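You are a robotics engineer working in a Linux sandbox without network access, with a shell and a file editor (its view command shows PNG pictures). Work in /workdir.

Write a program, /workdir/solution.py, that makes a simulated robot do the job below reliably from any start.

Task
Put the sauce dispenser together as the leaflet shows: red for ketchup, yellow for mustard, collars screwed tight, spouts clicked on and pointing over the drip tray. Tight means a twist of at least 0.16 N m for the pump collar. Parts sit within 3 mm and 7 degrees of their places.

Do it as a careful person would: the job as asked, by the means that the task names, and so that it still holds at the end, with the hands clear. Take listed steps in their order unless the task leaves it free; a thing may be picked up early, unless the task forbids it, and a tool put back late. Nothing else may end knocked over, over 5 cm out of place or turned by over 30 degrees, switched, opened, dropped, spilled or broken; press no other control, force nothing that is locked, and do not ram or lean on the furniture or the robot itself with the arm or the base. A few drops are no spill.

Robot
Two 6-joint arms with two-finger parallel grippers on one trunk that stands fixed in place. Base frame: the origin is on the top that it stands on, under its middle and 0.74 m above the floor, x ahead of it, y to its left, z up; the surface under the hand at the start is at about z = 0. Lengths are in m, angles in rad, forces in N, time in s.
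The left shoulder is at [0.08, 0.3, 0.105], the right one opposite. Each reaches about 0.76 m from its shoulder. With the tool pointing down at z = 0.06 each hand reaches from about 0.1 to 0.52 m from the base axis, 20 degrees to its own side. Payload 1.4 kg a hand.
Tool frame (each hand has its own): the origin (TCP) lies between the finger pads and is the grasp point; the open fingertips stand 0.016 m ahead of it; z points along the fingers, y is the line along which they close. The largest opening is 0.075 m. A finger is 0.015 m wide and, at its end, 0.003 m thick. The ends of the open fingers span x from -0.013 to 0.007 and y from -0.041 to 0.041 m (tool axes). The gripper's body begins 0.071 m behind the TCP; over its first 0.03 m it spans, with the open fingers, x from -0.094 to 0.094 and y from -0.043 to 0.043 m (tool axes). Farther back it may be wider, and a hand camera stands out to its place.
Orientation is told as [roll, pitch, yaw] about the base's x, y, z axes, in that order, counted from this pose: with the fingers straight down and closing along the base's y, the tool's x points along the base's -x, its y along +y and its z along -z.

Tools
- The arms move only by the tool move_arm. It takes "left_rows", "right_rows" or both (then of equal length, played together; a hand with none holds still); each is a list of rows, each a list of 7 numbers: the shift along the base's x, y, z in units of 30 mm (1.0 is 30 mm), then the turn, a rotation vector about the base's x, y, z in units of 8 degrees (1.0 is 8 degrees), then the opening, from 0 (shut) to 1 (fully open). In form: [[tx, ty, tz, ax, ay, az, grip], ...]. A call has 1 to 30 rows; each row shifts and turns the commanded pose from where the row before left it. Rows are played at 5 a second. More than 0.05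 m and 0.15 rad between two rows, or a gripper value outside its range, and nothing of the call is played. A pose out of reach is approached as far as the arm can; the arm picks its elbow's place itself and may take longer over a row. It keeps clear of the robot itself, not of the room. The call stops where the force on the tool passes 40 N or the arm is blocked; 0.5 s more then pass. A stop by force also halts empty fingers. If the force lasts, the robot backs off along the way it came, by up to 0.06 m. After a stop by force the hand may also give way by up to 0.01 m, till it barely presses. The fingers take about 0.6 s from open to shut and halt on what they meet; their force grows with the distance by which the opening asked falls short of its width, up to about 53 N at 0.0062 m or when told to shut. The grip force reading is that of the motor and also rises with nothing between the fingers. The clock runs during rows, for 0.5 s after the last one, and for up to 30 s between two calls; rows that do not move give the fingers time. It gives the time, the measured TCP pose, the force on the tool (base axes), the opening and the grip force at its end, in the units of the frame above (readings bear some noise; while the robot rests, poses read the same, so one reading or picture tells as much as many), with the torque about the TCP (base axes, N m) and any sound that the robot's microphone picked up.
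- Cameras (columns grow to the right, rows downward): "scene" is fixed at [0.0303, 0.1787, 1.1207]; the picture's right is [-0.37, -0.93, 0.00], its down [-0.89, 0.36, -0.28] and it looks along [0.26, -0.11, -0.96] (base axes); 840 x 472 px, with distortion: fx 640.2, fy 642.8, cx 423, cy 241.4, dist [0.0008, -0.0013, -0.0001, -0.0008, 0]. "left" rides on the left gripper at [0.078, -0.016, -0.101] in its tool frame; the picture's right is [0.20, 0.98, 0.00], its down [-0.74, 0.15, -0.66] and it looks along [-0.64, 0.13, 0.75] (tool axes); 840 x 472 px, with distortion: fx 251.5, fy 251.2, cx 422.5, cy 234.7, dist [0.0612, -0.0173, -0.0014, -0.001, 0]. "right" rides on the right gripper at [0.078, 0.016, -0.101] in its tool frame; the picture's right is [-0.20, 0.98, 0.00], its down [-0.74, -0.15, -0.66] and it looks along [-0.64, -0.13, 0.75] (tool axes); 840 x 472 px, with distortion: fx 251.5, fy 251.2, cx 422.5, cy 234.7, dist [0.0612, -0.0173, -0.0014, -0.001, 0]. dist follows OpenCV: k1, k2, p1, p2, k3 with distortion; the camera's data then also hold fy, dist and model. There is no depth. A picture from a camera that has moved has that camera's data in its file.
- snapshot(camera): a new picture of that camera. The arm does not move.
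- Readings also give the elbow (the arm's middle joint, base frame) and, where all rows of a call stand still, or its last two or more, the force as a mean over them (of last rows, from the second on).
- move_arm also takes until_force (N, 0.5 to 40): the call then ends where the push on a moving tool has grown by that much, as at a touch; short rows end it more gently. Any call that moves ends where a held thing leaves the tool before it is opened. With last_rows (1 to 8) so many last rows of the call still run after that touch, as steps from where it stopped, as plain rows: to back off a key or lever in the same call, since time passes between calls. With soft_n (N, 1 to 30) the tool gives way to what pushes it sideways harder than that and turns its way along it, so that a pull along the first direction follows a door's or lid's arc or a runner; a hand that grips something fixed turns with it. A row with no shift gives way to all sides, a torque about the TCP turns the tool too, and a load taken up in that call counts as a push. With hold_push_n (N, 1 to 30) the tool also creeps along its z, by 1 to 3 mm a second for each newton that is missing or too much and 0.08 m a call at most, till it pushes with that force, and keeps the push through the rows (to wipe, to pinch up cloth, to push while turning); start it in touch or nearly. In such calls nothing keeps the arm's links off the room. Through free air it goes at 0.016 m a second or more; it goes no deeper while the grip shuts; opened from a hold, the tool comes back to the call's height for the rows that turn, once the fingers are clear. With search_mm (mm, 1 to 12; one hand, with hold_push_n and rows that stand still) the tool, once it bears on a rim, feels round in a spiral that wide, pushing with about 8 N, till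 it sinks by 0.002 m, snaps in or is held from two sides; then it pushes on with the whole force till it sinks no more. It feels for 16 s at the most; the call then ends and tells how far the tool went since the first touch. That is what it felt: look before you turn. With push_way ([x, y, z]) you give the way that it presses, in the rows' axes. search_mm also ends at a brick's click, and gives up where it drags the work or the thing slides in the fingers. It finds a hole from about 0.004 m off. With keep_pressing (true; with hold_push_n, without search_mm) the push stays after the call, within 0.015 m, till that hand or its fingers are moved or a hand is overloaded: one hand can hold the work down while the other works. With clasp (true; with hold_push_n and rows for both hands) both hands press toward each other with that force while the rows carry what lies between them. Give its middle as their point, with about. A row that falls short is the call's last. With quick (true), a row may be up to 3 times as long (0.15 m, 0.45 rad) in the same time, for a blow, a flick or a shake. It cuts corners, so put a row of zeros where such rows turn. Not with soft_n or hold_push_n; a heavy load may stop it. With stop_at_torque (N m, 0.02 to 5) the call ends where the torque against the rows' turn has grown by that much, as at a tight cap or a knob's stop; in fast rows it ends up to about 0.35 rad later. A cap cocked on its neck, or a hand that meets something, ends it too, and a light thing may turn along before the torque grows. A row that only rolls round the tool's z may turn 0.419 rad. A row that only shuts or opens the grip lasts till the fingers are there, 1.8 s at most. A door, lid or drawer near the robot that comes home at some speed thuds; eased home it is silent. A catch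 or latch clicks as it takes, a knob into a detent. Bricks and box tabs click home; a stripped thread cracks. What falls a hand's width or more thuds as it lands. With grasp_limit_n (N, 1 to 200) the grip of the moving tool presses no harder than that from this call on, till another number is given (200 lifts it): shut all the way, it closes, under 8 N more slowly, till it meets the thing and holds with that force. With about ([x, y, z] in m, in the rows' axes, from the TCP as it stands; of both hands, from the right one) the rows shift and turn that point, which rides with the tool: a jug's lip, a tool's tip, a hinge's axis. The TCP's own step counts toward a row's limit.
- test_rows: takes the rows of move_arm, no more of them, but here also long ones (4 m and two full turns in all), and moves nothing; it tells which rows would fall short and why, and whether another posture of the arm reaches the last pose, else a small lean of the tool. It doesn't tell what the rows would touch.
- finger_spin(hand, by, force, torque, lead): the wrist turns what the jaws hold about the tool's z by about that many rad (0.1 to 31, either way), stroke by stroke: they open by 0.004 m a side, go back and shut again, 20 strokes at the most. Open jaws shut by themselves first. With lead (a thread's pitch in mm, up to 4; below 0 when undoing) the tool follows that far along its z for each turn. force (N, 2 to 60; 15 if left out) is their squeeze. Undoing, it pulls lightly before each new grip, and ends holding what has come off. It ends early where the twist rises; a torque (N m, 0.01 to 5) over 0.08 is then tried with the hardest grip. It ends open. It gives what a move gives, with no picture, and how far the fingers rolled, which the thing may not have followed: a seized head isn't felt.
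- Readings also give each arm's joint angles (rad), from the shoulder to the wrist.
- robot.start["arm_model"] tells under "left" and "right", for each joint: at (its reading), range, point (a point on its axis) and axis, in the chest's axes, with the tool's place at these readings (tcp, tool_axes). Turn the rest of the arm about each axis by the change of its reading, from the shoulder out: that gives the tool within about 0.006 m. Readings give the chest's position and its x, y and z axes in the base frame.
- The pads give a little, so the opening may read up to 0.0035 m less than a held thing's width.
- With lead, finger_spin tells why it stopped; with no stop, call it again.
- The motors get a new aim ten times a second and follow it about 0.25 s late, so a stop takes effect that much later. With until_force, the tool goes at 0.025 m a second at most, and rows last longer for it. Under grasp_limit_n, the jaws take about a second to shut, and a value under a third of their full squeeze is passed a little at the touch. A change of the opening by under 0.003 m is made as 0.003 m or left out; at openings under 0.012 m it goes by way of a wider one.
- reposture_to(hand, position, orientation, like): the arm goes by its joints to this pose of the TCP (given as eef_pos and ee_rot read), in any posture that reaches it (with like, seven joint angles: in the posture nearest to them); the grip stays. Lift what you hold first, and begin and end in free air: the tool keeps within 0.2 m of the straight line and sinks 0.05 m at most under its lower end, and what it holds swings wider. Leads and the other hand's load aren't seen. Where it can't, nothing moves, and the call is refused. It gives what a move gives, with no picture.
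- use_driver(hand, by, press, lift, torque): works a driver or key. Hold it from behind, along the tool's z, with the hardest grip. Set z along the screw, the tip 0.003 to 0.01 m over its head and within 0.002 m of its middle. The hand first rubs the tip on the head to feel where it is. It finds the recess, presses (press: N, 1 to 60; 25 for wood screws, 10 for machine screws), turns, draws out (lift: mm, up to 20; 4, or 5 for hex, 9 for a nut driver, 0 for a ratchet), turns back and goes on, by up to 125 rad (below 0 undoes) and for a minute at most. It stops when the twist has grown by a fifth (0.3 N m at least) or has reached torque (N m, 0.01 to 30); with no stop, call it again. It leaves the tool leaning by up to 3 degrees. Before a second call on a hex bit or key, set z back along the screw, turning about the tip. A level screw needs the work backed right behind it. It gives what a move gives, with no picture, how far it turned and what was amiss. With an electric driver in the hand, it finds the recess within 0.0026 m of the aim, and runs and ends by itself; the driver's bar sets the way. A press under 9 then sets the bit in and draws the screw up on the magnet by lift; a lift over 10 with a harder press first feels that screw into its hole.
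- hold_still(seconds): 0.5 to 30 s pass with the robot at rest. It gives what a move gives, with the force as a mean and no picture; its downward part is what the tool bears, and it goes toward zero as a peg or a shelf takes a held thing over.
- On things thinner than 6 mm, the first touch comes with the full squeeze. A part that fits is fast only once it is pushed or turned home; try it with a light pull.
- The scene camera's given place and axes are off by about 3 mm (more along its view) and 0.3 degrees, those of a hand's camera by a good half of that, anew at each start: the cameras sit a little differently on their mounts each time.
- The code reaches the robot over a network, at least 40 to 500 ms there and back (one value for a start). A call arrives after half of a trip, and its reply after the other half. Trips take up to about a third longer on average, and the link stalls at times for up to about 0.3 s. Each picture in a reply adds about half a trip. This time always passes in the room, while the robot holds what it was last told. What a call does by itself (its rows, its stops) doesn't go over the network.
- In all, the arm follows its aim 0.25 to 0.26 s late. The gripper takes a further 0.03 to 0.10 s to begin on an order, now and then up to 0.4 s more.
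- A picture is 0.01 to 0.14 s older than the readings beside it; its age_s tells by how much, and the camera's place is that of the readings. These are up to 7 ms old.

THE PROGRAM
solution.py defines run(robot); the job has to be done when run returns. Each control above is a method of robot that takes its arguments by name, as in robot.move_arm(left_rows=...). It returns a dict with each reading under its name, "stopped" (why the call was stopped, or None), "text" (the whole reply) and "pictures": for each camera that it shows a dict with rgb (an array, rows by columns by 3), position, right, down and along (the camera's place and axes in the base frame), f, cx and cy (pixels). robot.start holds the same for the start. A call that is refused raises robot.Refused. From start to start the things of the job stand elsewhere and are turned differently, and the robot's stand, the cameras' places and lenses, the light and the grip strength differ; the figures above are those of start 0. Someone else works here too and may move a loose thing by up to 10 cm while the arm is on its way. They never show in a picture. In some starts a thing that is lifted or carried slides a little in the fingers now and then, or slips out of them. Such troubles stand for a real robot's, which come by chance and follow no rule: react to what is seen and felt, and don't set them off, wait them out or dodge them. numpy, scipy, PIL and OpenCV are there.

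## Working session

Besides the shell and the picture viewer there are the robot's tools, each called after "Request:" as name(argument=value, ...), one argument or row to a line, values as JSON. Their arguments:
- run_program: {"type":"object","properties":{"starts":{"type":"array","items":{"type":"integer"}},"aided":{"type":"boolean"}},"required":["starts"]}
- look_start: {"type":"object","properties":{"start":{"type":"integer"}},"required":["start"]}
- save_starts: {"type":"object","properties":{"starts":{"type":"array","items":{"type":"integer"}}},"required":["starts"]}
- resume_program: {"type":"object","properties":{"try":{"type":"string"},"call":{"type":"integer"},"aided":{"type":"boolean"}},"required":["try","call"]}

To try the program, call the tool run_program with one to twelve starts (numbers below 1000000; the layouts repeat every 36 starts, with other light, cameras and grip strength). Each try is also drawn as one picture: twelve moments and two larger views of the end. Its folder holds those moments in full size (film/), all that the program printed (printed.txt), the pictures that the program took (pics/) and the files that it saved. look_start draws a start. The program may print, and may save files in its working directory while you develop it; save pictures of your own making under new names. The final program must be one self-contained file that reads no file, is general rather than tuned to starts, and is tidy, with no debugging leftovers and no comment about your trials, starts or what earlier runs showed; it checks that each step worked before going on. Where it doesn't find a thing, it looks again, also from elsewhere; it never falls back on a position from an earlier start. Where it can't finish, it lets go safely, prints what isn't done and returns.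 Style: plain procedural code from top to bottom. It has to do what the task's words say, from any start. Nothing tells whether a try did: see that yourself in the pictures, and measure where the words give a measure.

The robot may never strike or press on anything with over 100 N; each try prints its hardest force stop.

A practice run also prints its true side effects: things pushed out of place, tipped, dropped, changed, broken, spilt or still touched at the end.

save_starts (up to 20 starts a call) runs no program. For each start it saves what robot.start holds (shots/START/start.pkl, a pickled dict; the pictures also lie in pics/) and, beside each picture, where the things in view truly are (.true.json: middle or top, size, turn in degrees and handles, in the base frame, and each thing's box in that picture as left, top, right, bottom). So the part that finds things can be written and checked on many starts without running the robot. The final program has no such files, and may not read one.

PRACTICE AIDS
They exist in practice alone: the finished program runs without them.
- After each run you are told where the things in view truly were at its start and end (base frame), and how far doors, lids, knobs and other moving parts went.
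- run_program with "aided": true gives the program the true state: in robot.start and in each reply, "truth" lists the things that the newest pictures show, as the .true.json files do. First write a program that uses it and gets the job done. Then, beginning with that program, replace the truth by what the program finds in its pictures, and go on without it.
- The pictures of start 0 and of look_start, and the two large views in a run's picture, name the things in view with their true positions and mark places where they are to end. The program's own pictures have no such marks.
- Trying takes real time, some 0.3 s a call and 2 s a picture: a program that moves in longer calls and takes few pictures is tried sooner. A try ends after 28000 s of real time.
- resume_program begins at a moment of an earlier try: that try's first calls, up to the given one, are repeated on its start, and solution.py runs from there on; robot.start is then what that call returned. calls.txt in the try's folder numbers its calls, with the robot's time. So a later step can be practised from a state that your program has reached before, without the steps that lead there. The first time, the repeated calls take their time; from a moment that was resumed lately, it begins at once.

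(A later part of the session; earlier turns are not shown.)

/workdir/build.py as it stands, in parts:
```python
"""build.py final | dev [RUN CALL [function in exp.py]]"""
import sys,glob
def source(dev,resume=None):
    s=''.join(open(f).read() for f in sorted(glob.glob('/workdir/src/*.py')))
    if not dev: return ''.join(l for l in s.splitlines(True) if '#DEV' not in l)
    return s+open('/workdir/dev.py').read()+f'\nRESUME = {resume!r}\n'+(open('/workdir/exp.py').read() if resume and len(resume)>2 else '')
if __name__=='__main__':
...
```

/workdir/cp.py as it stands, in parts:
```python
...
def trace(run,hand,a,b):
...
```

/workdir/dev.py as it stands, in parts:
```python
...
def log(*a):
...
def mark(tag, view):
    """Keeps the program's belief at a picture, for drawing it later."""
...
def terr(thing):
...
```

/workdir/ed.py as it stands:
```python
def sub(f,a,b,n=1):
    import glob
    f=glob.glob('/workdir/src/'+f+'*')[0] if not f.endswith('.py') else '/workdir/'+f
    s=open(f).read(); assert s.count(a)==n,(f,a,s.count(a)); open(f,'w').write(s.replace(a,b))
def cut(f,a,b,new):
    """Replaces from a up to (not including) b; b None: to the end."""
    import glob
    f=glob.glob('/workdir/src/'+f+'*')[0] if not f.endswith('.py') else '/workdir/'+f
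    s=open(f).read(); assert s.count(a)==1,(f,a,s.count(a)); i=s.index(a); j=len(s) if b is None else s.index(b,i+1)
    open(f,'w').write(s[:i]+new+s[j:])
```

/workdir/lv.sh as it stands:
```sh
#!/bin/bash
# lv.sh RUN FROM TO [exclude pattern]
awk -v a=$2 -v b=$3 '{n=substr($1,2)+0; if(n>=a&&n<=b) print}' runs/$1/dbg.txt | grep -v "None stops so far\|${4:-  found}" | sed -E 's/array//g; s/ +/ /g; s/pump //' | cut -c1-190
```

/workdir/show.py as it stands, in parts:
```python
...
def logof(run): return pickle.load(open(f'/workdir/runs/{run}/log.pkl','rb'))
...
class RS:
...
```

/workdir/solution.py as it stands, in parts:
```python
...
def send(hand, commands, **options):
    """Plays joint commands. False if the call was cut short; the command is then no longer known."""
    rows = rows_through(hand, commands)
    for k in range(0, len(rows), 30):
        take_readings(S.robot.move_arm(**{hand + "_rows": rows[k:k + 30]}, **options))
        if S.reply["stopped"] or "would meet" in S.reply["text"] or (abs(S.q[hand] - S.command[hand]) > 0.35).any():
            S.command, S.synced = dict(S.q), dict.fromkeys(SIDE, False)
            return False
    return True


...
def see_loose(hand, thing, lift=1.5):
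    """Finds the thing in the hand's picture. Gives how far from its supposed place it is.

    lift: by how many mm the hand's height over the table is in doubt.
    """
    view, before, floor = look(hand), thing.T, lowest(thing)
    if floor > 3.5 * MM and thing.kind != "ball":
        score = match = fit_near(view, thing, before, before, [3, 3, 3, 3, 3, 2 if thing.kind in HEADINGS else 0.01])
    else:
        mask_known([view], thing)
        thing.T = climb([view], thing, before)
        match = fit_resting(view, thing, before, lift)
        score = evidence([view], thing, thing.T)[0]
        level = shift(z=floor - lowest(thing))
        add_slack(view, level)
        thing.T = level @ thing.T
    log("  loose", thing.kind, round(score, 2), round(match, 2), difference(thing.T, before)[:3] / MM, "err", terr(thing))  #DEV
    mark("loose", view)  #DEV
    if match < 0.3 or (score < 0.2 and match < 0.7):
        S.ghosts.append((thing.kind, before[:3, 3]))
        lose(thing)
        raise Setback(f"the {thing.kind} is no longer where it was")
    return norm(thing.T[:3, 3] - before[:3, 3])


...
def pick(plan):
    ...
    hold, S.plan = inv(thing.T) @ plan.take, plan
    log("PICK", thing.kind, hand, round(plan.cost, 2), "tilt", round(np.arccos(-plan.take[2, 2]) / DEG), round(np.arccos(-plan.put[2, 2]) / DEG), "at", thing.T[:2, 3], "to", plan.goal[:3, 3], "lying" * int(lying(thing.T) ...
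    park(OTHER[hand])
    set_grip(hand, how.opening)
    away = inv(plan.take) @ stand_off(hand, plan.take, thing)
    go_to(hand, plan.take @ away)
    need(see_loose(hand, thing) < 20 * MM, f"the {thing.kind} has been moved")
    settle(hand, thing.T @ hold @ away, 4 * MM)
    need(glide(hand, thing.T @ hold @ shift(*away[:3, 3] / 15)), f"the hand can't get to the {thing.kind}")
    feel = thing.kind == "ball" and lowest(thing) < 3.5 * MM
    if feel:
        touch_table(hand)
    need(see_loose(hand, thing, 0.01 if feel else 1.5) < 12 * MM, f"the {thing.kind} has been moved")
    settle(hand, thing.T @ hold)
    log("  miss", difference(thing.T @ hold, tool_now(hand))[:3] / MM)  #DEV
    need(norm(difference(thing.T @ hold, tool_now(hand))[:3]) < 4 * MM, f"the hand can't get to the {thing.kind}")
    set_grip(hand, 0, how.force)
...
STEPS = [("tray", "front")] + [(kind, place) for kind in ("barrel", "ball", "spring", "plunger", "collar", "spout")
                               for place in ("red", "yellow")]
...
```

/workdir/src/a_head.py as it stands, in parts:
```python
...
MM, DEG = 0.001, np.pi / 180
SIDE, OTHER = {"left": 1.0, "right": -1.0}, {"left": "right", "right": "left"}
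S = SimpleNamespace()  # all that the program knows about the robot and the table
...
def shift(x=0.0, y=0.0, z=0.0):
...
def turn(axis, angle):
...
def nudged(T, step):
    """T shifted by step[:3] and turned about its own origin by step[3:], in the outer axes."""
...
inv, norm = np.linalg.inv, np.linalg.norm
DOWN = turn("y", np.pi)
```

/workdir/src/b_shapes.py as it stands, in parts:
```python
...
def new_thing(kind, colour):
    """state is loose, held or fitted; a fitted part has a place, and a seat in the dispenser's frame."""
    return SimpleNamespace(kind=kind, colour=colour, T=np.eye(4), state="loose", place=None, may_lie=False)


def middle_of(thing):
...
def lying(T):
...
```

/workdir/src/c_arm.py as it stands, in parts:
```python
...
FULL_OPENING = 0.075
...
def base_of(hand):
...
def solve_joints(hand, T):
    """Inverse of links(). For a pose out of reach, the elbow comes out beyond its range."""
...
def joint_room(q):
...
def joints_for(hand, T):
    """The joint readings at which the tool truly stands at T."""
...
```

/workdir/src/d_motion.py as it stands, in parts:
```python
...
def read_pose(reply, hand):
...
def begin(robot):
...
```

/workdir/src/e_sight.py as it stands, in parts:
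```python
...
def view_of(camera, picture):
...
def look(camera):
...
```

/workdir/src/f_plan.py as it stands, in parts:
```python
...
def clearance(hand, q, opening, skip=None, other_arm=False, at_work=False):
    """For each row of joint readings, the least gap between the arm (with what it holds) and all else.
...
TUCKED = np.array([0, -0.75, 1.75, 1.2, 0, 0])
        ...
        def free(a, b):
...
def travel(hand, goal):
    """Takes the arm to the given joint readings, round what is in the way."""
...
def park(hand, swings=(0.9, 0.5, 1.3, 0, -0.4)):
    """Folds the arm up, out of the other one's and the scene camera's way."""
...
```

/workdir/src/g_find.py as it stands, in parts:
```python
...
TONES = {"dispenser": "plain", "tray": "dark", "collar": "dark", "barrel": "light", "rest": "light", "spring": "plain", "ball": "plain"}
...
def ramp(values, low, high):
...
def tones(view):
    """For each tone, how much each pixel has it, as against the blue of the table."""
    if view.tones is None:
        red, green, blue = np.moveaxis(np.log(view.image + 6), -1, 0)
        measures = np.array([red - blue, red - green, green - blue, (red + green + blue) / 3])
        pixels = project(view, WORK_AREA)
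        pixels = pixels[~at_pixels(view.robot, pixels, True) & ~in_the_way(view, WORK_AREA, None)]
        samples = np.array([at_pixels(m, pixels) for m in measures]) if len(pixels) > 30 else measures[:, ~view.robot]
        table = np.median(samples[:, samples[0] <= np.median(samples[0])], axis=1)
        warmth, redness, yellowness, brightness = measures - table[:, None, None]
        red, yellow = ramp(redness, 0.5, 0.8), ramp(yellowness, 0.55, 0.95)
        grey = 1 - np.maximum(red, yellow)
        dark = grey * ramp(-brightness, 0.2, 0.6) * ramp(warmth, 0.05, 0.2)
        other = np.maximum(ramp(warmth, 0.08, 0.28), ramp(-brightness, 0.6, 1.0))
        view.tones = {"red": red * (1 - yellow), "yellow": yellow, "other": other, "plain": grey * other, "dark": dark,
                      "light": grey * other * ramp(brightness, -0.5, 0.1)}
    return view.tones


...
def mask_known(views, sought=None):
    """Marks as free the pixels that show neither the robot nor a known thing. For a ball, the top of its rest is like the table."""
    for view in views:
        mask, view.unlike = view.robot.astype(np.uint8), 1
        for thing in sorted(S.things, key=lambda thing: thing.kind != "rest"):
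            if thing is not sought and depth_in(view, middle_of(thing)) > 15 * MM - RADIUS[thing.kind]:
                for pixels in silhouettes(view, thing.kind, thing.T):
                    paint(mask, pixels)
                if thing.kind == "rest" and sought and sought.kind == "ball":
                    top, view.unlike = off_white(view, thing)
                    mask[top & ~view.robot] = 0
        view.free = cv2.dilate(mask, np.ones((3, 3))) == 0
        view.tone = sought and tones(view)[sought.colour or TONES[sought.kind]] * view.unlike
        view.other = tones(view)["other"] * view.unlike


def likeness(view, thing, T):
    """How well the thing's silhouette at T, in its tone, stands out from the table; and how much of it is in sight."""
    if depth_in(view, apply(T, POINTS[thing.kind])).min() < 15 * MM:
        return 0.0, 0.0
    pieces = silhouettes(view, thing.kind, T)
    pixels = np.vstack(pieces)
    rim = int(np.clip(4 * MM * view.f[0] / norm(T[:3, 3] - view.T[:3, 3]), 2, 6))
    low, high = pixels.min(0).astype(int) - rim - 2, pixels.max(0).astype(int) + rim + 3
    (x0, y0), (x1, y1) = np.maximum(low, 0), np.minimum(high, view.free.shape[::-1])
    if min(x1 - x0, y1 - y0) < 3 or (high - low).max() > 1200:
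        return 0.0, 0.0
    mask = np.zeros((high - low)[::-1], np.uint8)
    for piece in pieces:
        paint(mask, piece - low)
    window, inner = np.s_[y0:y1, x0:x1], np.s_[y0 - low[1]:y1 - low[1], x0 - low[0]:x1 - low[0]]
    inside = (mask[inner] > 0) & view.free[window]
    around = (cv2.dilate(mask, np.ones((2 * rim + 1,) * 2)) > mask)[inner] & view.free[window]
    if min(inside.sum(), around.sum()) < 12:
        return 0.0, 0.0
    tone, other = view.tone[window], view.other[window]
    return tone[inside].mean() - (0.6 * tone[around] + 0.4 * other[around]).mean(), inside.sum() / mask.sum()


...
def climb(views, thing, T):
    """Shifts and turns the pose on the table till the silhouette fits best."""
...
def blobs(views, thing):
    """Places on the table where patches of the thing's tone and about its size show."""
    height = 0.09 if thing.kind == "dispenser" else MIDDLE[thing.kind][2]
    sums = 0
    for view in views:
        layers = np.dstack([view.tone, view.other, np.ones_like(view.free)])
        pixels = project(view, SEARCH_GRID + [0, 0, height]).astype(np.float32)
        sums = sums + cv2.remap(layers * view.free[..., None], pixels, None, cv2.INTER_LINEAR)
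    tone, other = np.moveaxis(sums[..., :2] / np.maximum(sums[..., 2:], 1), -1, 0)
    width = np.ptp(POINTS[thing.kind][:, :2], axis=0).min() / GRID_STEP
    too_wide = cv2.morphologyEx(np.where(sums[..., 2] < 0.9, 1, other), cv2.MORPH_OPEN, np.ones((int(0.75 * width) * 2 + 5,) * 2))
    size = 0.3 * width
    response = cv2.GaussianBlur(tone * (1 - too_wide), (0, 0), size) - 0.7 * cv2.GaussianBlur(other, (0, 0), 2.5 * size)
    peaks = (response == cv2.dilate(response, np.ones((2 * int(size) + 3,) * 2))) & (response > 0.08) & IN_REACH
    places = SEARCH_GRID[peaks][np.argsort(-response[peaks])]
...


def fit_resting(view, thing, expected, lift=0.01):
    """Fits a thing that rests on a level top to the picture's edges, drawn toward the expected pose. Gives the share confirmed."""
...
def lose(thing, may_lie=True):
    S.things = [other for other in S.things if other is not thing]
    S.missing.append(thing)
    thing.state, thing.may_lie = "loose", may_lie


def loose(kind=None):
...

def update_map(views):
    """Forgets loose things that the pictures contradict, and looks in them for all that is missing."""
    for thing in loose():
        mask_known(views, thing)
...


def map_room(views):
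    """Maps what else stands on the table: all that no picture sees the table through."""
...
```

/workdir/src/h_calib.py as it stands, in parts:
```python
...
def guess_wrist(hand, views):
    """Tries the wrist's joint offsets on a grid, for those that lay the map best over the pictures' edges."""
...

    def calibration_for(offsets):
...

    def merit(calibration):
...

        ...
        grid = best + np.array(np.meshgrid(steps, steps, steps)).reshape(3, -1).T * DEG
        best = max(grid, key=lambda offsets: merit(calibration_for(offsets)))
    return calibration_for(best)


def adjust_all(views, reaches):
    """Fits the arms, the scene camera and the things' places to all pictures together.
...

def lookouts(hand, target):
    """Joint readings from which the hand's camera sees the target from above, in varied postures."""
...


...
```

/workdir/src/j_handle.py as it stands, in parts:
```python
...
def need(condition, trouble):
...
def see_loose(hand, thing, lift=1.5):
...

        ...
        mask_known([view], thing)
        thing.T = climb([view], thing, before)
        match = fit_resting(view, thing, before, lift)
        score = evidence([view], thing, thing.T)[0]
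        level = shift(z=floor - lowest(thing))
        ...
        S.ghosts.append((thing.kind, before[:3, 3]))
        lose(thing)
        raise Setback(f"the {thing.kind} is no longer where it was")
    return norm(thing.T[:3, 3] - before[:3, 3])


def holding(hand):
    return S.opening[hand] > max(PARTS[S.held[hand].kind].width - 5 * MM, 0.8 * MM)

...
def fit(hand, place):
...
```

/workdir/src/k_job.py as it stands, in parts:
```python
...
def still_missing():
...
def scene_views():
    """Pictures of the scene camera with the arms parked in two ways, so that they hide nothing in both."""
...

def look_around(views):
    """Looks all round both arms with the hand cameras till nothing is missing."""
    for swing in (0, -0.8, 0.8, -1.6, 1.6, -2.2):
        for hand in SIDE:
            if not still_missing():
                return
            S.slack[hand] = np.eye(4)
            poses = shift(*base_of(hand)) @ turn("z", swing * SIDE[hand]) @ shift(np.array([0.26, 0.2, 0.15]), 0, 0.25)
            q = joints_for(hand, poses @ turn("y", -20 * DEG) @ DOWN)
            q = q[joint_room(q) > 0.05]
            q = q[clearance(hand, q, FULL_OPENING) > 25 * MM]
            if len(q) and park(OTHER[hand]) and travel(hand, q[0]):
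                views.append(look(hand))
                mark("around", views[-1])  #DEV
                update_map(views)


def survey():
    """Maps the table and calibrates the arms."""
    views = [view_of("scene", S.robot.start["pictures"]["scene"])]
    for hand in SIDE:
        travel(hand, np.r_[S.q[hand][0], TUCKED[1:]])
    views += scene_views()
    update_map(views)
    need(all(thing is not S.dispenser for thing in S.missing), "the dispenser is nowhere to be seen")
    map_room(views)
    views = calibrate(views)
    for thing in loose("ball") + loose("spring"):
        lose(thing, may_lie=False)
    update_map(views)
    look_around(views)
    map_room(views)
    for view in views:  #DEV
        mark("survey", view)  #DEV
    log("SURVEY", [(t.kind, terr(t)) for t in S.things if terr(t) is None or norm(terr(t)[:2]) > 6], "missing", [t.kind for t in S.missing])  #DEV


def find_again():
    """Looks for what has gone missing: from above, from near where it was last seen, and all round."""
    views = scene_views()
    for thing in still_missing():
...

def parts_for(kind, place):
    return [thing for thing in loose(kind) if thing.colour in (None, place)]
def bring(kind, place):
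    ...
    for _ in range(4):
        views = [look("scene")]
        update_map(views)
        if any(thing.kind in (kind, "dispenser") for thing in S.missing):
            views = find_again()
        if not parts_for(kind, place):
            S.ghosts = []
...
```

```bash
cd /workdir && cat > e.py <<'E'
from ed import *
cut('h','def lookouts',None,'''def lookout(hand, swing, out, height, tilt, roll=0):
    """Joint readings, one or none, that hold the hand in free air at that place, tilted outward by that much or a little more."""
    T = shift(*base_of(hand)) @ turn("z", swing) @ shift(out, 0, height) @ turn("y", -(tilt + np.arange(0, 25, 5)) * DEG)
    q = joints_for(hand, T @ DOWN @ turn("z", -roll * SIDE[hand] * DEG))
    q = q[joint_room(q) > 0.06][:1]
    return list(q[clearance(hand, q, FULL_OPENING) > 30 * MM]) if len(q) else []


def lookouts(hand, target):
    """Joint readings from which the hand's camera sees the target from above, in varied postures."""
    toward = target[:2] - base_of(hand)[:2]
    near = np.clip(norm(toward) - 0.16, 0.14, 0.4)
    for swing, out, *rest in ((0, 0, 0.25, 20, 0), (0.45, 0.08, 0.22, 25, -55), (-0.45, 0.08, 0.22, 25, 55), (0.15, 0.12, 0.22, 30, -10),
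                              (-0.3, -0.05, 0.2, 10, 10), (0.5, 0, 0.2, 15, 0), (0, -0.08, 0.3, 30, 30), (0.2, -0.1, 0.26, 20, -30)):
        yield from lookout(hand, np.arctan2(toward[1], toward[0]) + swing * SIDE[hand], max(near + out, 0.14), *rest)


def panorama(hand):
    """Joint readings from which the hand's camera sees the whole table, from high up near the arm's base."""
    for swing in (0.95, 0.1, -0.75):
        yield from lookout(hand, swing * SIDE[hand], 0.17, 0.28, 35)


def pictures_from(hand, stations, count):
    views, S.slack[hand] = [], np.eye(4)
    for q in stations:
        if len(views) < count and travel(hand, q):
            views.append(look(hand))
    return views


def calibrate(views, stations):
    """Adds each hand's pictures from its stations to the views, and calibrates both arms on them all."""
    for hand in SIDE:
        views += pictures_from(hand, stations(hand), 5)
        park(hand)
        S.calibration[hand] = guess_wrist(hand, [view for view in views if view.camera == hand])
    matches = adjust_all(views, (10, 7, 5, 3, 2, 2))
    log("calibration", np.round(matches, 2))  #DEV
    log("  ", {h: (np.round(c[:6] / DEG, 2), np.round(c[6:12] / MM, 1)) for h, c in S.calibration.items()})  #DEV
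''')
sub('h','merit(calibration_for(offsets)))','merit(calibration_for(offsets)) - norm(offsets))')
cut('k','def look_around','def parts_for','''def look_around(views):
    """Looks all round both arms with the hand cameras till nothing is missing."""
    for swing in (0, -0.8, 0.8, -1.6, 1.6, -2.2):
        for hand in SIDE:
            if still_missing() and park(OTHER[hand]):
                stations = [q for out in (0.28, 0.18) for q in lookout(hand, swing * SIDE[hand], out, 0.25, 20)]
                views += pictures_from(hand, stations, 1)
                mark("around", views[-1])  #DEV
                update_map(views)


def map_afresh(views, things):
    for thing in things:
        lose(thing, may_lie=False)
    update_map(views)
    map_room(views)
    log("MAP", [(t.kind, terr(t)) for t in S.things if terr(t) is None or norm(terr(t)[:2]) > 7], "missing", [t.kind for t in S.missing])  #DEV


def survey():
    """Maps the table and calibrates the arms: roughly from afar, then well from near the dispenser."""
    views = [view_of("scene", S.robot.start["pictures"]["scene"])]
    for hand in SIDE:
        travel(hand, np.r_[S.q[hand][0], TUCKED[1:]])
    views += scene_views()
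    map_afresh(views, [])
    calibrate(views, panorama)
    map_afresh(views, loose())
    if not loose("dispenser"):
        look_around(views)
    need(loose("dispenser"), "the dispenser is nowhere to be seen")
    calibrate(views, lambda hand: lookouts(hand, middle_of(S.dispenser)))
    map_afresh(views, loose("ball") + loose("spring"))
    look_around(views)
    map_room(views)
    for view in views:  #DEV
        mark("survey", view)  #DEV


def find_again():
    """Looks for what has gone missing: from above, from near where it was last seen, and all round."""
    views = scene_views()
    for thing in still_missing():
        place = middle_of(thing) * [1, 1, 0]
        hand = min(SIDE, key=lambda hand: abs(norm(place - base_of(hand)) - 0.35))
        if thing.may_lie and park(OTHER[hand]):
            views += pictures_from(hand, lookouts(hand, place), 3)
    update_map(views)
    for view in views[2:]:  #DEV
        mark("again", view)  #DEV
    look_around(views)
    for thing in S.missing:
        thing.sought = True
    return views


''')
sub('k','''        views = [look("scene")]
        update_map(views)
        if any(thing.kind in (kind, "dispenser") for thing in S.missing):
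            views = find_again()
''','''        views = [look("scene")]
        forget_moved(views)
        if any(thing.kind in (kind, "dispenser") or not thing.sought for thing in still_missing()):
            views = find_again()
''')
sub('k','''need(all(thing is not S.dispenser for thing in S.missing), "the dispenser''','''need(loose("dispenser"), "the dispenser''')
sub('g','''def update_map(views):
    """Forgets loose things that the pictures contradict, and looks in them for all that is missing."""
''','''def forget_moved(views):
    """Forgets loose things that the pictures contradict."""
''')
sub('g','''            lose(thing)
    wanted,''','''            lose(thing)


def update_map(views):
    """Looks in the pictures for all that has moved or is missing."""
    forget_moved(views)
    wanted,''')
sub('g','thing.state, thing.may_lie = "loose", may_lie','thing.state, thing.may_lie, thing.sought = "loose", may_lie, False')
sub('b','may_lie=False)','may_lie=False, sought=False)')
sub('g','''        view.tones = {"red": red * (1 - yellow), "yellow": yellow, "other": other, "plain": grey * other, "dark": dark,
                      "light": grey * other * ramp(brightness, -0.5, 0.1)}
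''','''        view.tones = {"red": red * (1 - yellow), "yellow": yellow, "other": other, "plain": grey * other, "dark": dark,
                      "light": grey * other * ramp(brightness, -0.5, 0.1)}
        view.tones = {name: tone.astype(np.float16) for name, tone in view.tones.items()}
''')
sub('g','cv2.remap(layers * view.free[..., None],','cv2.remap(np.float32(layers * view.free[..., None]),')
sub('g','''    tone, other = view.tone[window], view.other[window]
''','''    tone, other = np.float32(view.tone[window]), np.float32(view.other[window])
''')
sub('g','''        view.tone = sought and tones(view)[sought.colour or TONES[sought.kind]] * view.unlike
        view.other = tones(view)["other"] * view.unlike
''','''        view.tone, view.other = (tones(view)[name] for name in ((sought.colour or TONES[sought.kind]) if sought else "other", "other"))
        if unlike is not None:
            view.tone, view.other = np.float16(view.tone * unlike), np.float16(view.other * unlike)
''')
sub('g','mask, view.unlike = view.robot.astype(np.uint8), 1','mask, unlike = view.robot.astype(np.uint8), None')
sub('g','top, view.unlike = off_white','top, unlike = off_white')
sub('j','''        thing.T = climb([view], thing, before)
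        match = fit_resting(view, thing, before, lift)
''','''        fits = []
        for start in [before] + [nudged(shift(*middle_of(thing)), np.eye(6)[5] * np.pi) @ shift(*-middle_of(thing)) @ before] * int(lying(before)):
            thing.T = climb([view], thing, start)
            fits.append((fit_resting(view, thing, start, lift) - 0.1 * len(fits), thing.T))
        match, thing.T = fits[0] if thing.kind == "spring" else max(fits, key=lambda fit: fit[0])
''')
E
python3 e.py; cat runs/02[23]_*/dbg.txt | grep -B1 "  miss\|touched" | grep "  loose" | awk '{print $4,$6,$5}' | sort | awk '{a[$1]=a[$1]" "$2} END{for(k in a) print k, substr(a[k],1,70)}'; cat runs/02[23]_*/dbg.txt | grep -B1 "  miss\|touched" | grep "  loose" | awk '{print $4,$5}' | sort | awk '{a[$1]=a[$1]" "$2} END{for(k in a) print k, substr(a[k],1,70)}'; ./lv.sh 023_start17 255 380 "refit\|NOTE\|miss\|slid" | cut -c1-165
```

```text
barrel  0.31 0.46 0.55 0.61 0.65 0.68 0.78 0.79 0.8 0.81 0.82 0.82 0.82 0.82 
ball  0.4 0.42 0.48 0.48 0.5 0.5 0.5 0.51 0.53 0.54 0.54 0.55 0.55 0.56 0.5
spout  0.44 0.62 0.63 0.65 0.7 0.71 0.72 0.72 0.72 0.73 0.73 0.74 0.74 0.74 
plunger  0.52 0.79 0.85 0.85 0.86 0.87 0.88 0.88 0.89 0.9 0.9 0.92 0.92 0.93 0
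spring  0.49 0.54 0.55 0.55 0.58 0.6 0.62 0.63 0.65 0.66 0.66 0.67 0.68 0.69 
tray  0.49 0.51 0.51 0.53 0.54 0.57 0.62 0.67 0.67 0.69 0.7 0.73 0.73 0.74 
collar  0.62 0.62 0.62 0.65 0.66 0.68 0.69 0.69 0.7 0.72 0.72 0.73 0.73 0.73 
barrel  0.26 0.27 0.37 0.37 0.42 0.43 0.43 0.46 0.48 0.53 0.55 0.57 0.57 0.58
ball  0.2 0.24 0.25 0.28 0.33 0.33 0.4 0.4 0.43 0.44 0.45 0.46 0.47 0.5 0.5
spout  0.27 0.55 0.59 0.61 0.62 0.62 0.62 0.64 0.65 0.65 0.65 0.65 0.65 0.67
plunger  0.29 0.52 0.54 0.54 0.56 0.61 0.62 0.63 0.63 0.64 0.64 0.64 0.64 0.65
spring  0.22 0.24 0.26 0.3 0.34 0.39 0.45 0.47 0.47 0.49 0.5 0.51 0.55 0.57 0
tray  0.25 0.35 0.42 0.46 0.47 0.48 0.48 0.5 0.51 0.51 0.53 0.53 0.55 0.56 
collar  0.39 0.52 0.52 0.52 0.53 0.53 0.54 0.55 0.58 0.59 0.6 0.6 0.6 0.61 0.
[264 391s] lined 4 13 1.3 bear 0.84 [-4.946 1.245 -3.071 -0.142 -0.174 -0.074] held 0.75 0.65 [-0.171 -0.097 0.028 0.058 0.027 -0. ] rel (([ 1.9, -1.4, 1.3]), 1)
[269 397s] sunk False [169.8, 167.3, 167.2, 167.0] [-0.583 -0.604 1.199] [0.176 0.549 1.199]
[270 416s] searched True [ 1.654 0.55 -21.24 ] (([ 3. , 0. , -25.3]), 1)
[270 416s] lowered [ 1.654 0.55 -3.24 ] [1.8, -5.1, 4.2]
[274 420s] mouth 0.89 bear 0.85 [-4.479 1.894 -3.602 -0.133 -0.149 0.137]
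[274 420s] DONE spring red
[275 420s] PICK spring left 4.93 tilt 42 42 at [0.482 0.033] to [ 0.39 -0.026 0.108] 
[278 426s] loose spring 0.17 0.45 [-1.955 3.081 0. ] err [-1. 8.1 0. ]
[278 426s] SETBACK the spring is no longer where it was
[282 431s] found spring None [1.03 1.03] [-0.022 -0.117] err [-394.8 -197.7 -62.3]
[282 431s] PICK spring right 3.5 tilt 19 75 at [-0.022 -0.117] to [ 0.39 -0.026 0.108] lying
[287 446s] loose spring -0.0 0.13 [ 0.471 -0.382 0. ] err [-394.3 -198.1 -62.3]
[287 446s] SETBACK the spring is no longer where it was
[306 476s] found spring None [1.26 1.23 1.23 1.05] [0.482 0.033] err [1. 5. 0.]
[306 476s] PICK spring left 5.7 tilt 51 51 at [0.482 0.033] to [ 0.39 -0.026 0.108] 
[310 485s] loose spring 0.35 0.71 [-3.446 -0.562 0. ] err [-2.4 4.4 0. ]
[313 488s] loose spring 0.15 0.55 [-2.185 1.123 0. ] err [-4.6 5.6 0. ]
[313 488s] SETBACK the spring is no longer where it was
[316 492s] found spring None [1. 1.] [ 0.01 -0.107] err [-361.1 -192.9 -62.3]
[316 492s] PICK spring right 2.0 tilt 33 57 at [ 0.01 -0.107] to [ 0.39 -0.026 0.108] lying
[321 507s] loose spring -0.0 0.07 [-0.615 -0.033 0. ] err [-361.7 -193. -62.3]
[321 507s] SETBACK the spring is no longer where it was
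[338 534s] found spring None [1.26 1.24 1.24 1.05] [0.482 0.033] err [1. 5. 0.]
[338 534s] PICK spring left 5.93 tilt 42 42 at [0.482 0.033] to [ 0.39 -0.026 0.108] 
[343 547s] loose spring 0.22 0.63 [-4.201 0.525 0. ] err [-3.2 5.5 0. ]
[346 550s] loose spring 0.24 0.69 [-2.028 -3.403 0. ] err [-5.2 2.1 0. ]
[356 562s] lifted 24.8 held 0.33 0.75 [-0.853 -0.607 0.323 -0.047 0.107 0.001] err [-3.9 2.6 1.1]
[357 570s] SETBACK no free way for the arm
[368 585s] set down [25.6, 25.4, 25.2] [ 0.21 -0.018 0.016]
[371 589s] PICK spring right 2.38 tilt 16 75 at [ 0.21 -0.018] to [ 0.39 -0.026 0.108] lying
[376 602s] loose spring 0.56 0.68 [7.986 3.483 0. ] err [-0.1 4.9 -0.3]
[380 607s] loose spring 0.45 0.65 [0.539 0.258 0. ] err [ 0.1 4.9 -0.3]
```

```bash
cd /workdir && python3 show.py 023_start17 | tr ' ' '\n' | awk -F: '$1>270&&$1<390' | tr '\n' ' '; python3 show.py 023_start17 278 313 356 376 -g 1.3 -r; grep -H "loose barrel.* 0.\(31\|55\|61\) \|loose plunger.* 0.52 \[" runs/02[23]_*/dbg.txt | cut -c1-150;  ./lv.sh 023_start17 356 372 xx | cut -c1-200
```

```text
274:seated 278:loose 287:loose 295:scene 300:scene 303:again 306:again 310:loose 313:loose 321:loose 327:scene 332:scene 335:again 338:again 343:loose 346:loose 356:held 376:loose 380:loose 386:held 388:high runs/022_start10/dbg.txt:[90 151s]   loose barrel 0.55 0.85 [-2.434 -1.908  0.   ] err [-4.2 -1.8 -0.5]
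runs/022_start10/dbg.txt:[94 156s]   loose barrel 0.55 0.86 [-0.345  1.22   0.   ] err [-4.5 -0.5 -0.5]
runs/022_start10/dbg.txt:[357 531s]   loose plunger 0.52 0.52 [-8.88  -0.551  3.263] err [-26.6 -18.1  44.3]
runs/022_start6/dbg.txt:[97 132s]   loose barrel 0.65 0.55 [0.282 0.585 0.   ] err [-6.8  2.8 -0.5]
runs/023_start17/dbg.txt:[96 161s]   loose barrel 0.61 0.82 [-0.792  0.272  0.   ] err [-0.9  2.2 -0.5]
runs/023_start25/dbg.txt:[171 260s]   loose barrel 0.61 0.87 [-1.344 -0.609  0.   ] err [ 0.9 -0.4 -0.5]
runs/023_start7/dbg.txt:[397 457s]   loose barrel 0.64 0.61 [-0.419  0.426  0.   ] err [ 3.7  0.3 -0.5]
runs/023_start7/dbg.txt:[528 655s]   loose barrel 0.54 0.31 [ 1.597 -5.063  0.   ] err [ 2.  -3.9 -0.5]
runs/023_start7/dbg.txt:[569 700s]   loose barrel 0.55 0.44 [-0.535  1.452  0.   ] err [ 2.  -1.3 -0.5]
runs/023_start9/dbg.txt:[152 277s]   loose barrel 0.26 0.31 [-9.487  1.053  0.   ] err [-9.6  0.2 -0.5]
[356 562s] lifted 24.8 held 0.33 0.75 [-0.853 -0.607 0.323 -0.047 0.107 0.001] err [-3.9 2.6 1.1]
[357 570s] SETBACK no free way for the arm
[361 576s] slid? 0.46 0.78 [ 0.148 -0.008 0.438 -0.066 -0.037 -0.057]
[368 585s] set down [25.6, 25.4, 25.2] [ 0.21 -0.018 0.016]
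[371 589s] PICK spring right 2.38 tilt 16 75 at [ 0.21 -0.018] to [ 0.39 -0.026 0.108] lying
```

View /workdir/v/a.png

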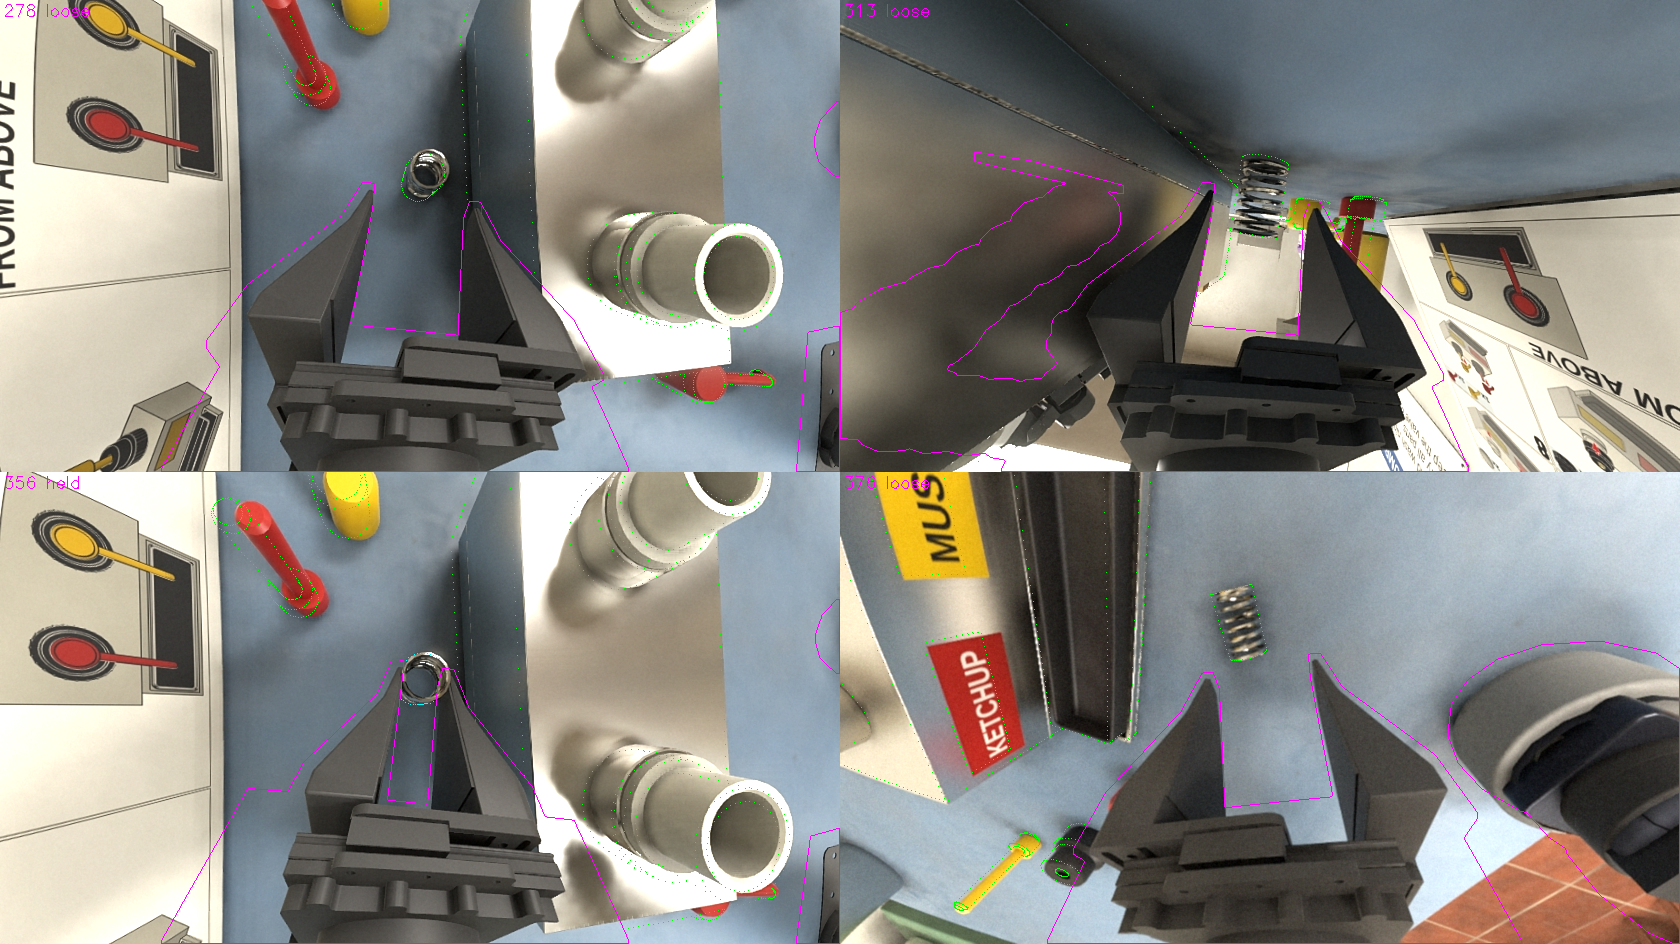

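```bash
cd /workdir && cat > t.py <<'E'
from cp import *
lg=logof('023_start17'); begin(RS(lg['calls'][0][2]))
trace('023_start17','left',356,359)
calls=[c for c in lg['calls'] if isinstance(c[2],dict)]
c=calls[357]; print(c[0],len(c[1].get('left_rows',[])),c[2]['text'][:300])
rows=np.array(c[1]['left_rows']); print(rows[:,:6].sum(0))
T=read_pose(calls[356][2],'left')
for r in rows:
    T=nudged(T,np.r_[r[:3]*.03,r[3:6]*8*DEG]); print(solve_joints('left',T),T[:3,3])
print(solve_joints('left',read_pose(c[2],'left')),c[2]['left_joint angles'])
trace('023_start25','left',833,839)
E
python3 t.py; ./lv.sh 023_start25 833 839 xx | cut -c1-250
```

```text
356 snapshot
357 move [-0.933  0.545  0.922  1.257  0.414 -1.118] [418.   -9.2 216.1] [-3.4, 6.5, -4.2] [-0.12, -0.03, 0.02] 
358 repo [  0.  -1.   0.   3.   8. -15.] [419.   -7.8 217.2] [-1.2, 1.4, -1.5] [0.08, -0.01, -0.05] 
359 move [   2.  119. -366.  232.   -7.    8.] [419.1  -8.6 254.9] [-2.0, 4.0, -3.6] [-0.05, -0.03, 0.02] 
move_arm 30 time: 570.0
left_eef_pos: [0.418, -0.0092, 0.2161]
left_ee_rot: [0.56, 0.154, -1.918]
left_force: [-3.4, 6.5, -4.2]
left_torque: [-0.12, -0.03, 0.02]
left_opening: 0.0248
left_grasp_force: 58.2
left_joint angles: [0.932, 0.543, 0.0, 0.925, 1.257, 1.984, -1.119]
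left_elbow: [0.1531, 0.1742, 0.331]
ri
[ -2.188  -1.545   4.579  11.01  -13.791 -18.764]
[833 1328s] loose spout 0.69 0.69 [-2.054 -1.993 0. ] err [ 0.8 -3.3 -0. 0.3]
[838 1333s] NOTE move_arm stopped in row 5 (left hand): the force on the tool passed its limit at 40 N (the readings are from after the stop); the commanded pose is now the measured one stop
[838 1335s] SETBACK the hand can't get to the spoutTraceback (most recent call last):
  File "/workdir/t.py", line 7, in <module>
    T=read_pose(calls[356][2],'left')
  File "sol", line 358, in read_pose
KeyError: 'left_ee_rot'
```

```bash
cd /workdir && cat > t.py <<'E'
from cp import *
lg=logof('023_start17'); begin(RS(lg['calls'][0][2]))
calls=[c for c in lg['calls'] if isinstance(c[2],dict)]
c=calls[357]; rows=np.array(c[1]['left_rows'])
T=read_pose(calls[355][2],'left'); print(solve_joints('left',T))
for k,r in enumerate(rows):
    T=nudged(T,np.r_[r[:3]*.03,r[3:6]*8*DEG])
    if k%3==2: print(solve_joints('left',T),T[:3,3])
print(solve_joints('left',read_pose(c[2],'left')),c[2]['left_joint angles'])
trace('023_start25','left',831,839)
E
python3 t.py
```

```text
[-0.257  0.877  1.099  1.144 -0.749  1.628]
[-0.255  0.626  1.13   1.128 -0.748  1.629] [0.479 0.04  0.174]
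[-0.284  0.497  1.124  1.139 -0.696  1.522] [0.458 0.037 0.224]
[-0.368  0.5    1.101  1.156 -0.546  1.195] [0.437 0.024 0.203]
[-0.45   0.505  1.086  1.163 -0.401  0.864] [0.422 0.019 0.183]
[-0.533  0.509  1.073  1.168 -0.257  0.531] [0.412 0.018 0.167]
[-0.615  0.513  1.06   1.174 -0.114  0.197] [0.408 0.02  0.158]
[-0.696  0.517  1.047  1.179  0.027 -0.138] [0.41  0.021 0.158]
[-0.777  0.522  1.034  1.186  0.168 -0.474] [0.415 0.018 0.167]
[-0.858  0.527  1.019  1.193  0.307 -0.812] [0.419 0.008 0.183]
[-0.939  0.532  1.003  1.202  0.445 -1.15 ] [ 0.42  -0.008  0.204]
[-0.933  0.545  0.922  1.257  0.414 -1.118] [0.932, 0.543, 0.0, 0.925, 1.257, 1.984, -1.119]
831 move [-0.664  0.305  1.268  1.152  0.037 -0.035] [380.5  59.  179. ] [-0.5, 0.4, -1.4] [-0.01, -0.02, 0.01] 
832 move [  69.  650. -573. -349.  371.  522.] [585.9   0.6  91.7] [-3.1, 2.4, -1.5] [0.0, -0.04, -0.05] 
833 snapshot
834 repo [ 1.  2. -5.  3. -0. -1.] [586.2   0.8  92.2] [2.2, -1.5, 0.4] [0.06, 0.01, 0.0] 
835 move [-2. -7. 18.  2.  4.  4.] [583.    1.8  89.4] [-4.2, 3.5, -1.6] [-0.02, -0.04, -0.03] 
836 move [ 1.  6. -8.  8. -7. 14.] [582.5   0.9  87.4] [2.1, -1.5, 1.3] [0.03, 0.03, 0.0] 
837 move [ 0.  4.  4.  3. -1.  2.] [581.3   1.7  83. ] [-5.0, 4.0, -1.6] [-0.02, -0.04, -0.01] 
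838 move [  -2.   13.  161. -122.    4.   -7.] [575.4   5.1  30.8] [-1.8, 2.2, 1.4] [-0.14, 0.0, -0.08] stopped in row 5 (left hand): the force on the tool passed its limit at 40 N (the readings are from after the stop); the commanded pose is now the measured one
839 move [-0. -0.  0. -0.  0.  0.] [575.3   5.   30.8] [-2.0, 1.5, -0.2] [0.04, -0.01, -0.03] 
```

```bash
cd /workdir && grep -H "passed its limit\|blocked\|would meet" runs/02[123]_*/dbg.txt | cut -c1-130; grep -h "can't get to" runs/02[123]_*/dbg.txt | wc -l;  ./lv.sh 023_start7 112 119 xx | cut -c1-250; cat > t.py <<'E'
from cp import *
lg=logof('023_start7'); begin(RS(lg['calls'][0][2]))
trace('023_start7','left',113,119)
trace('023_start7','right',483,487)
E
python3 t.py | cut -c1-170
```

```text
runs/021_start8/dbg.txt:[1081 1423s]   NOTE move_arm None right hand out of reach, approached as far as the arm can: row 3 (row 3:
runs/021_start8/dbg.txt:[1121 1480s]   NOTE move_arm None right hand out of reach, approached as far as the arm can: row 6 (row 6:
runs/021_start8/dbg.txt:[1123 1481s]   NOTE move_arm None right hand out of reach, approached as far as the arm can: row 2 (row 2:
runs/021_start8/dbg.txt:[1124 1482s]   NOTE move_arm None right hand out of reach, approached as far as the arm can: row 2 (row 2:
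runs/021_start8/dbg.txt:[1125 1484s]   NOTE move_arm None right hand out of reach, approached as far as the arm can: row 2 (row 2:
runs/021_start8/dbg.txt:[1126 1484s]   NOTE move_arm None right hand out of reach, approached as far as the arm can: row 2 (row 2:
runs/021_start8/dbg.txt:[1127 1486s]   NOTE move_arm None right hand out of reach, approached as far as the arm can: row 3 (row 3:
runs/021_start8/dbg.txt:[1128 1487s]   NOTE move_arm None right hand out of reach, approached as far as the arm can: row 3 (row 3:
runs/021_start8/dbg.txt:[1133 1493s]   NOTE move_arm None right hand out of reach, approached as far as the arm can: row 7 (row 7:
runs/021_start8/dbg.txt:[1142 1505s]   NOTE move_arm None right hand out of reach, approached as far as the arm can: row 3 (row 3:
runs/021_start8/dbg.txt:[1144 1506s]   NOTE move_arm None right hand out of reach, approached as far as the arm can: row 2 (row 2:
runs/021_start8/dbg.txt:[1145 1508s]   NOTE move_arm None right hand out of reach, approached as far as the arm can: row 1 (row 1:
runs/021_start8/dbg.txt:[1146 1508s]   NOTE move_arm None right hand out of reach, approached as far as the arm can: row 1 (row 1:
runs/021_start8/dbg.txt:[1147 1509s]   NOTE move_arm None right hand out of reach, approached as far as the arm can: row 1 (row 1:
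runs/021_start8/dbg.txt:[1148 1510s]   NOTE move_arm None right hand out of reach, approached as far as the arm can: row 1 (row 1:
runs/021_start8/dbg.txt:[1149 1511s]   NOTE move_arm None right hand out of reach, approached as far as the arm can: row 1 (row 1:
runs/023_start25/dbg.txt:[838 1333s]   NOTE move_arm stopped in row 5 (left hand): the force on the tool passed its limit at 40 N 
runs/023_start7/dbg.txt:[39 59s]   NOTE move_arm None right hand out of reach, approached as far as the arm can: row 10 (row 10: t
runs/023_start7/dbg.txt:[486 581s]   NOTE move_arm stopped in row 7 (right hand): the force on the tool passed its limit at 40 N (
14
[112 162s] found tray None [1.18 0.92] [0.684 0.333] err [-3.9 -0.9 1.3 5.6]
[112 162s] PICK tray left 3.92 tilt 33 33 at [0.684 0.333] to [0.343 0.249 0.005] 
[115 165s] loose tray 0.55 0.73 [3.875 4.856 0. ] err [-0. 3.9 1.3 0.5]
[118 168s] loose tray 0.48 0.54 [ 6.316 -3.495 -0. ] err [6.3 0.4 1.3 0.5]
[118 168s] miss [ 4.538 -7.47 -12.646]
[118 168s] SETBACK the hand can't get to the tray
113 move [ 0.182  1.006  0.795  0.814 -0.592 -0.826] [646.8 341.5  34.6] [-5.3, -1.6, -1.2] [-0.03, 0.02, -0.01] 
114 move [  6. -66. -63. 277. 181.  -4.] [600.6 366.3  61.9] [0.9, -0.2, -0.7] [-0.04, -0.04, -0.02] 
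115 snapshot
116 repo [-0.  1. -0. -1. -1.  0.] [600.8 365.9  61.6] [0.3, -1.0, -0.5] [-0.02, 0.01, -0.01] 
117 move [  -6.  221. -347.  124.  -13.  -73.] [626.3 366.8  42.8] [-4.7, -1.1, -0.7] [-0.01, -0.01, 0.02] 
118 snapshot
119 move [  0.   6. -20.   9.  -1.  -2.] [627.1 367.1  44.9] [-4.3, -0.6, 0.5] [0.02, -0.03, 0.06] 
483 move [-0.9   -0.76   1.75   1.202  0.003  0.008] [ 171.7 -440.4  305.2] [1.2, 1.3, -0.1] [0.0, 0.01, -0.01] 
484 move [ 7. -0.  0. -0. -4. -2.] [ 172.2 -440.   305.2] [-0.6, -0.6, -1.9] [0.02, 0.01, -0.01] 
485 repo [ 1.  0. -1.  1. -1. -1.] [ 172.2 -439.9  305.3] [-1.1, 0.2, -0.7] [0.0, -0.02, 0.02] 
486 move [242. 274.   6.  51.  84. -29.] [ 240.4 -418.6  247.8] [2.1, 0.4, 2.3] [0.04, -0.03, -0.01] stopped in row 7 (right hand): the force on the tool passed its limit
487 snapshot
```

```bash
cd /workdir && cat > e.py <<'E'
from ed import *
sub('d','''        if S.reply["stopped"] or "would meet" in S.reply["text"] or (abs(S.q[hand] - S.command[hand]) > 0.35).any():
''','''        astray = k + 30 >= len(rows) and abs(S.q[hand] - S.command[hand]).max() > 0.35
        if S.reply["stopped"] or "would meet" in S.reply["text"] or astray:
''')
sub('j','if match < 0.3 or (score < 0.2 and match < 0.7):','if match < 0.3 or score + match < 0.55:')
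sub('j','shift(*away[:3, 3] / 15)), f"the','shift(*away[:3, 3] / 15), 7 * MM), f"the')
sub('j','''        fits = []
        for start in [before] + [nudged(shift(*middle_of(thing)), np.eye(6)[5] * np.pi) @ shift(*-middle_of(thing)) @ before] * int(lying(before)):
            thing.T = climb([view], thing, start)
            fits.append((fit_resting(view, thing, start, lift) - 0.1 * len(fits), thing.T))
        match, thing.T = fits[0] if thing.kind == "spring" else max(fits, key=lambda fit: fit[0])
''','''        middle, fits = middle_of(thing), []
        for angle in (0, np.pi) if lying(before) and thing.kind != "spring" else (0,):
            start = shift(*middle) @ turn("z", angle) @ shift(*-middle) @ before
            thing.T = climb([view], thing, start)
            fits.append((fit_resting(view, thing, start, lift) - 0.1 * bool(angle), thing.T))
        match, thing.T = max(fits, key=lambda fit: fit[0])
''')
sub('build.py','''+(open('/workdir/exp.py')''','''+f"STEPS[:] = STEPS[:{os.environ.get('N', 13)}]\\n"+(open('/workdir/exp.py')''')
sub('build.py','import sys,glob','import sys,glob,os')
E
python3 e.py && N=1 python3 build.py dev && python3 -m pyflakes solution.py 2>/dev/null | head; tail -3 solution.py
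```

```text
2379 lines

RESUME = None
STEPS[:] = STEPS[:1]
```

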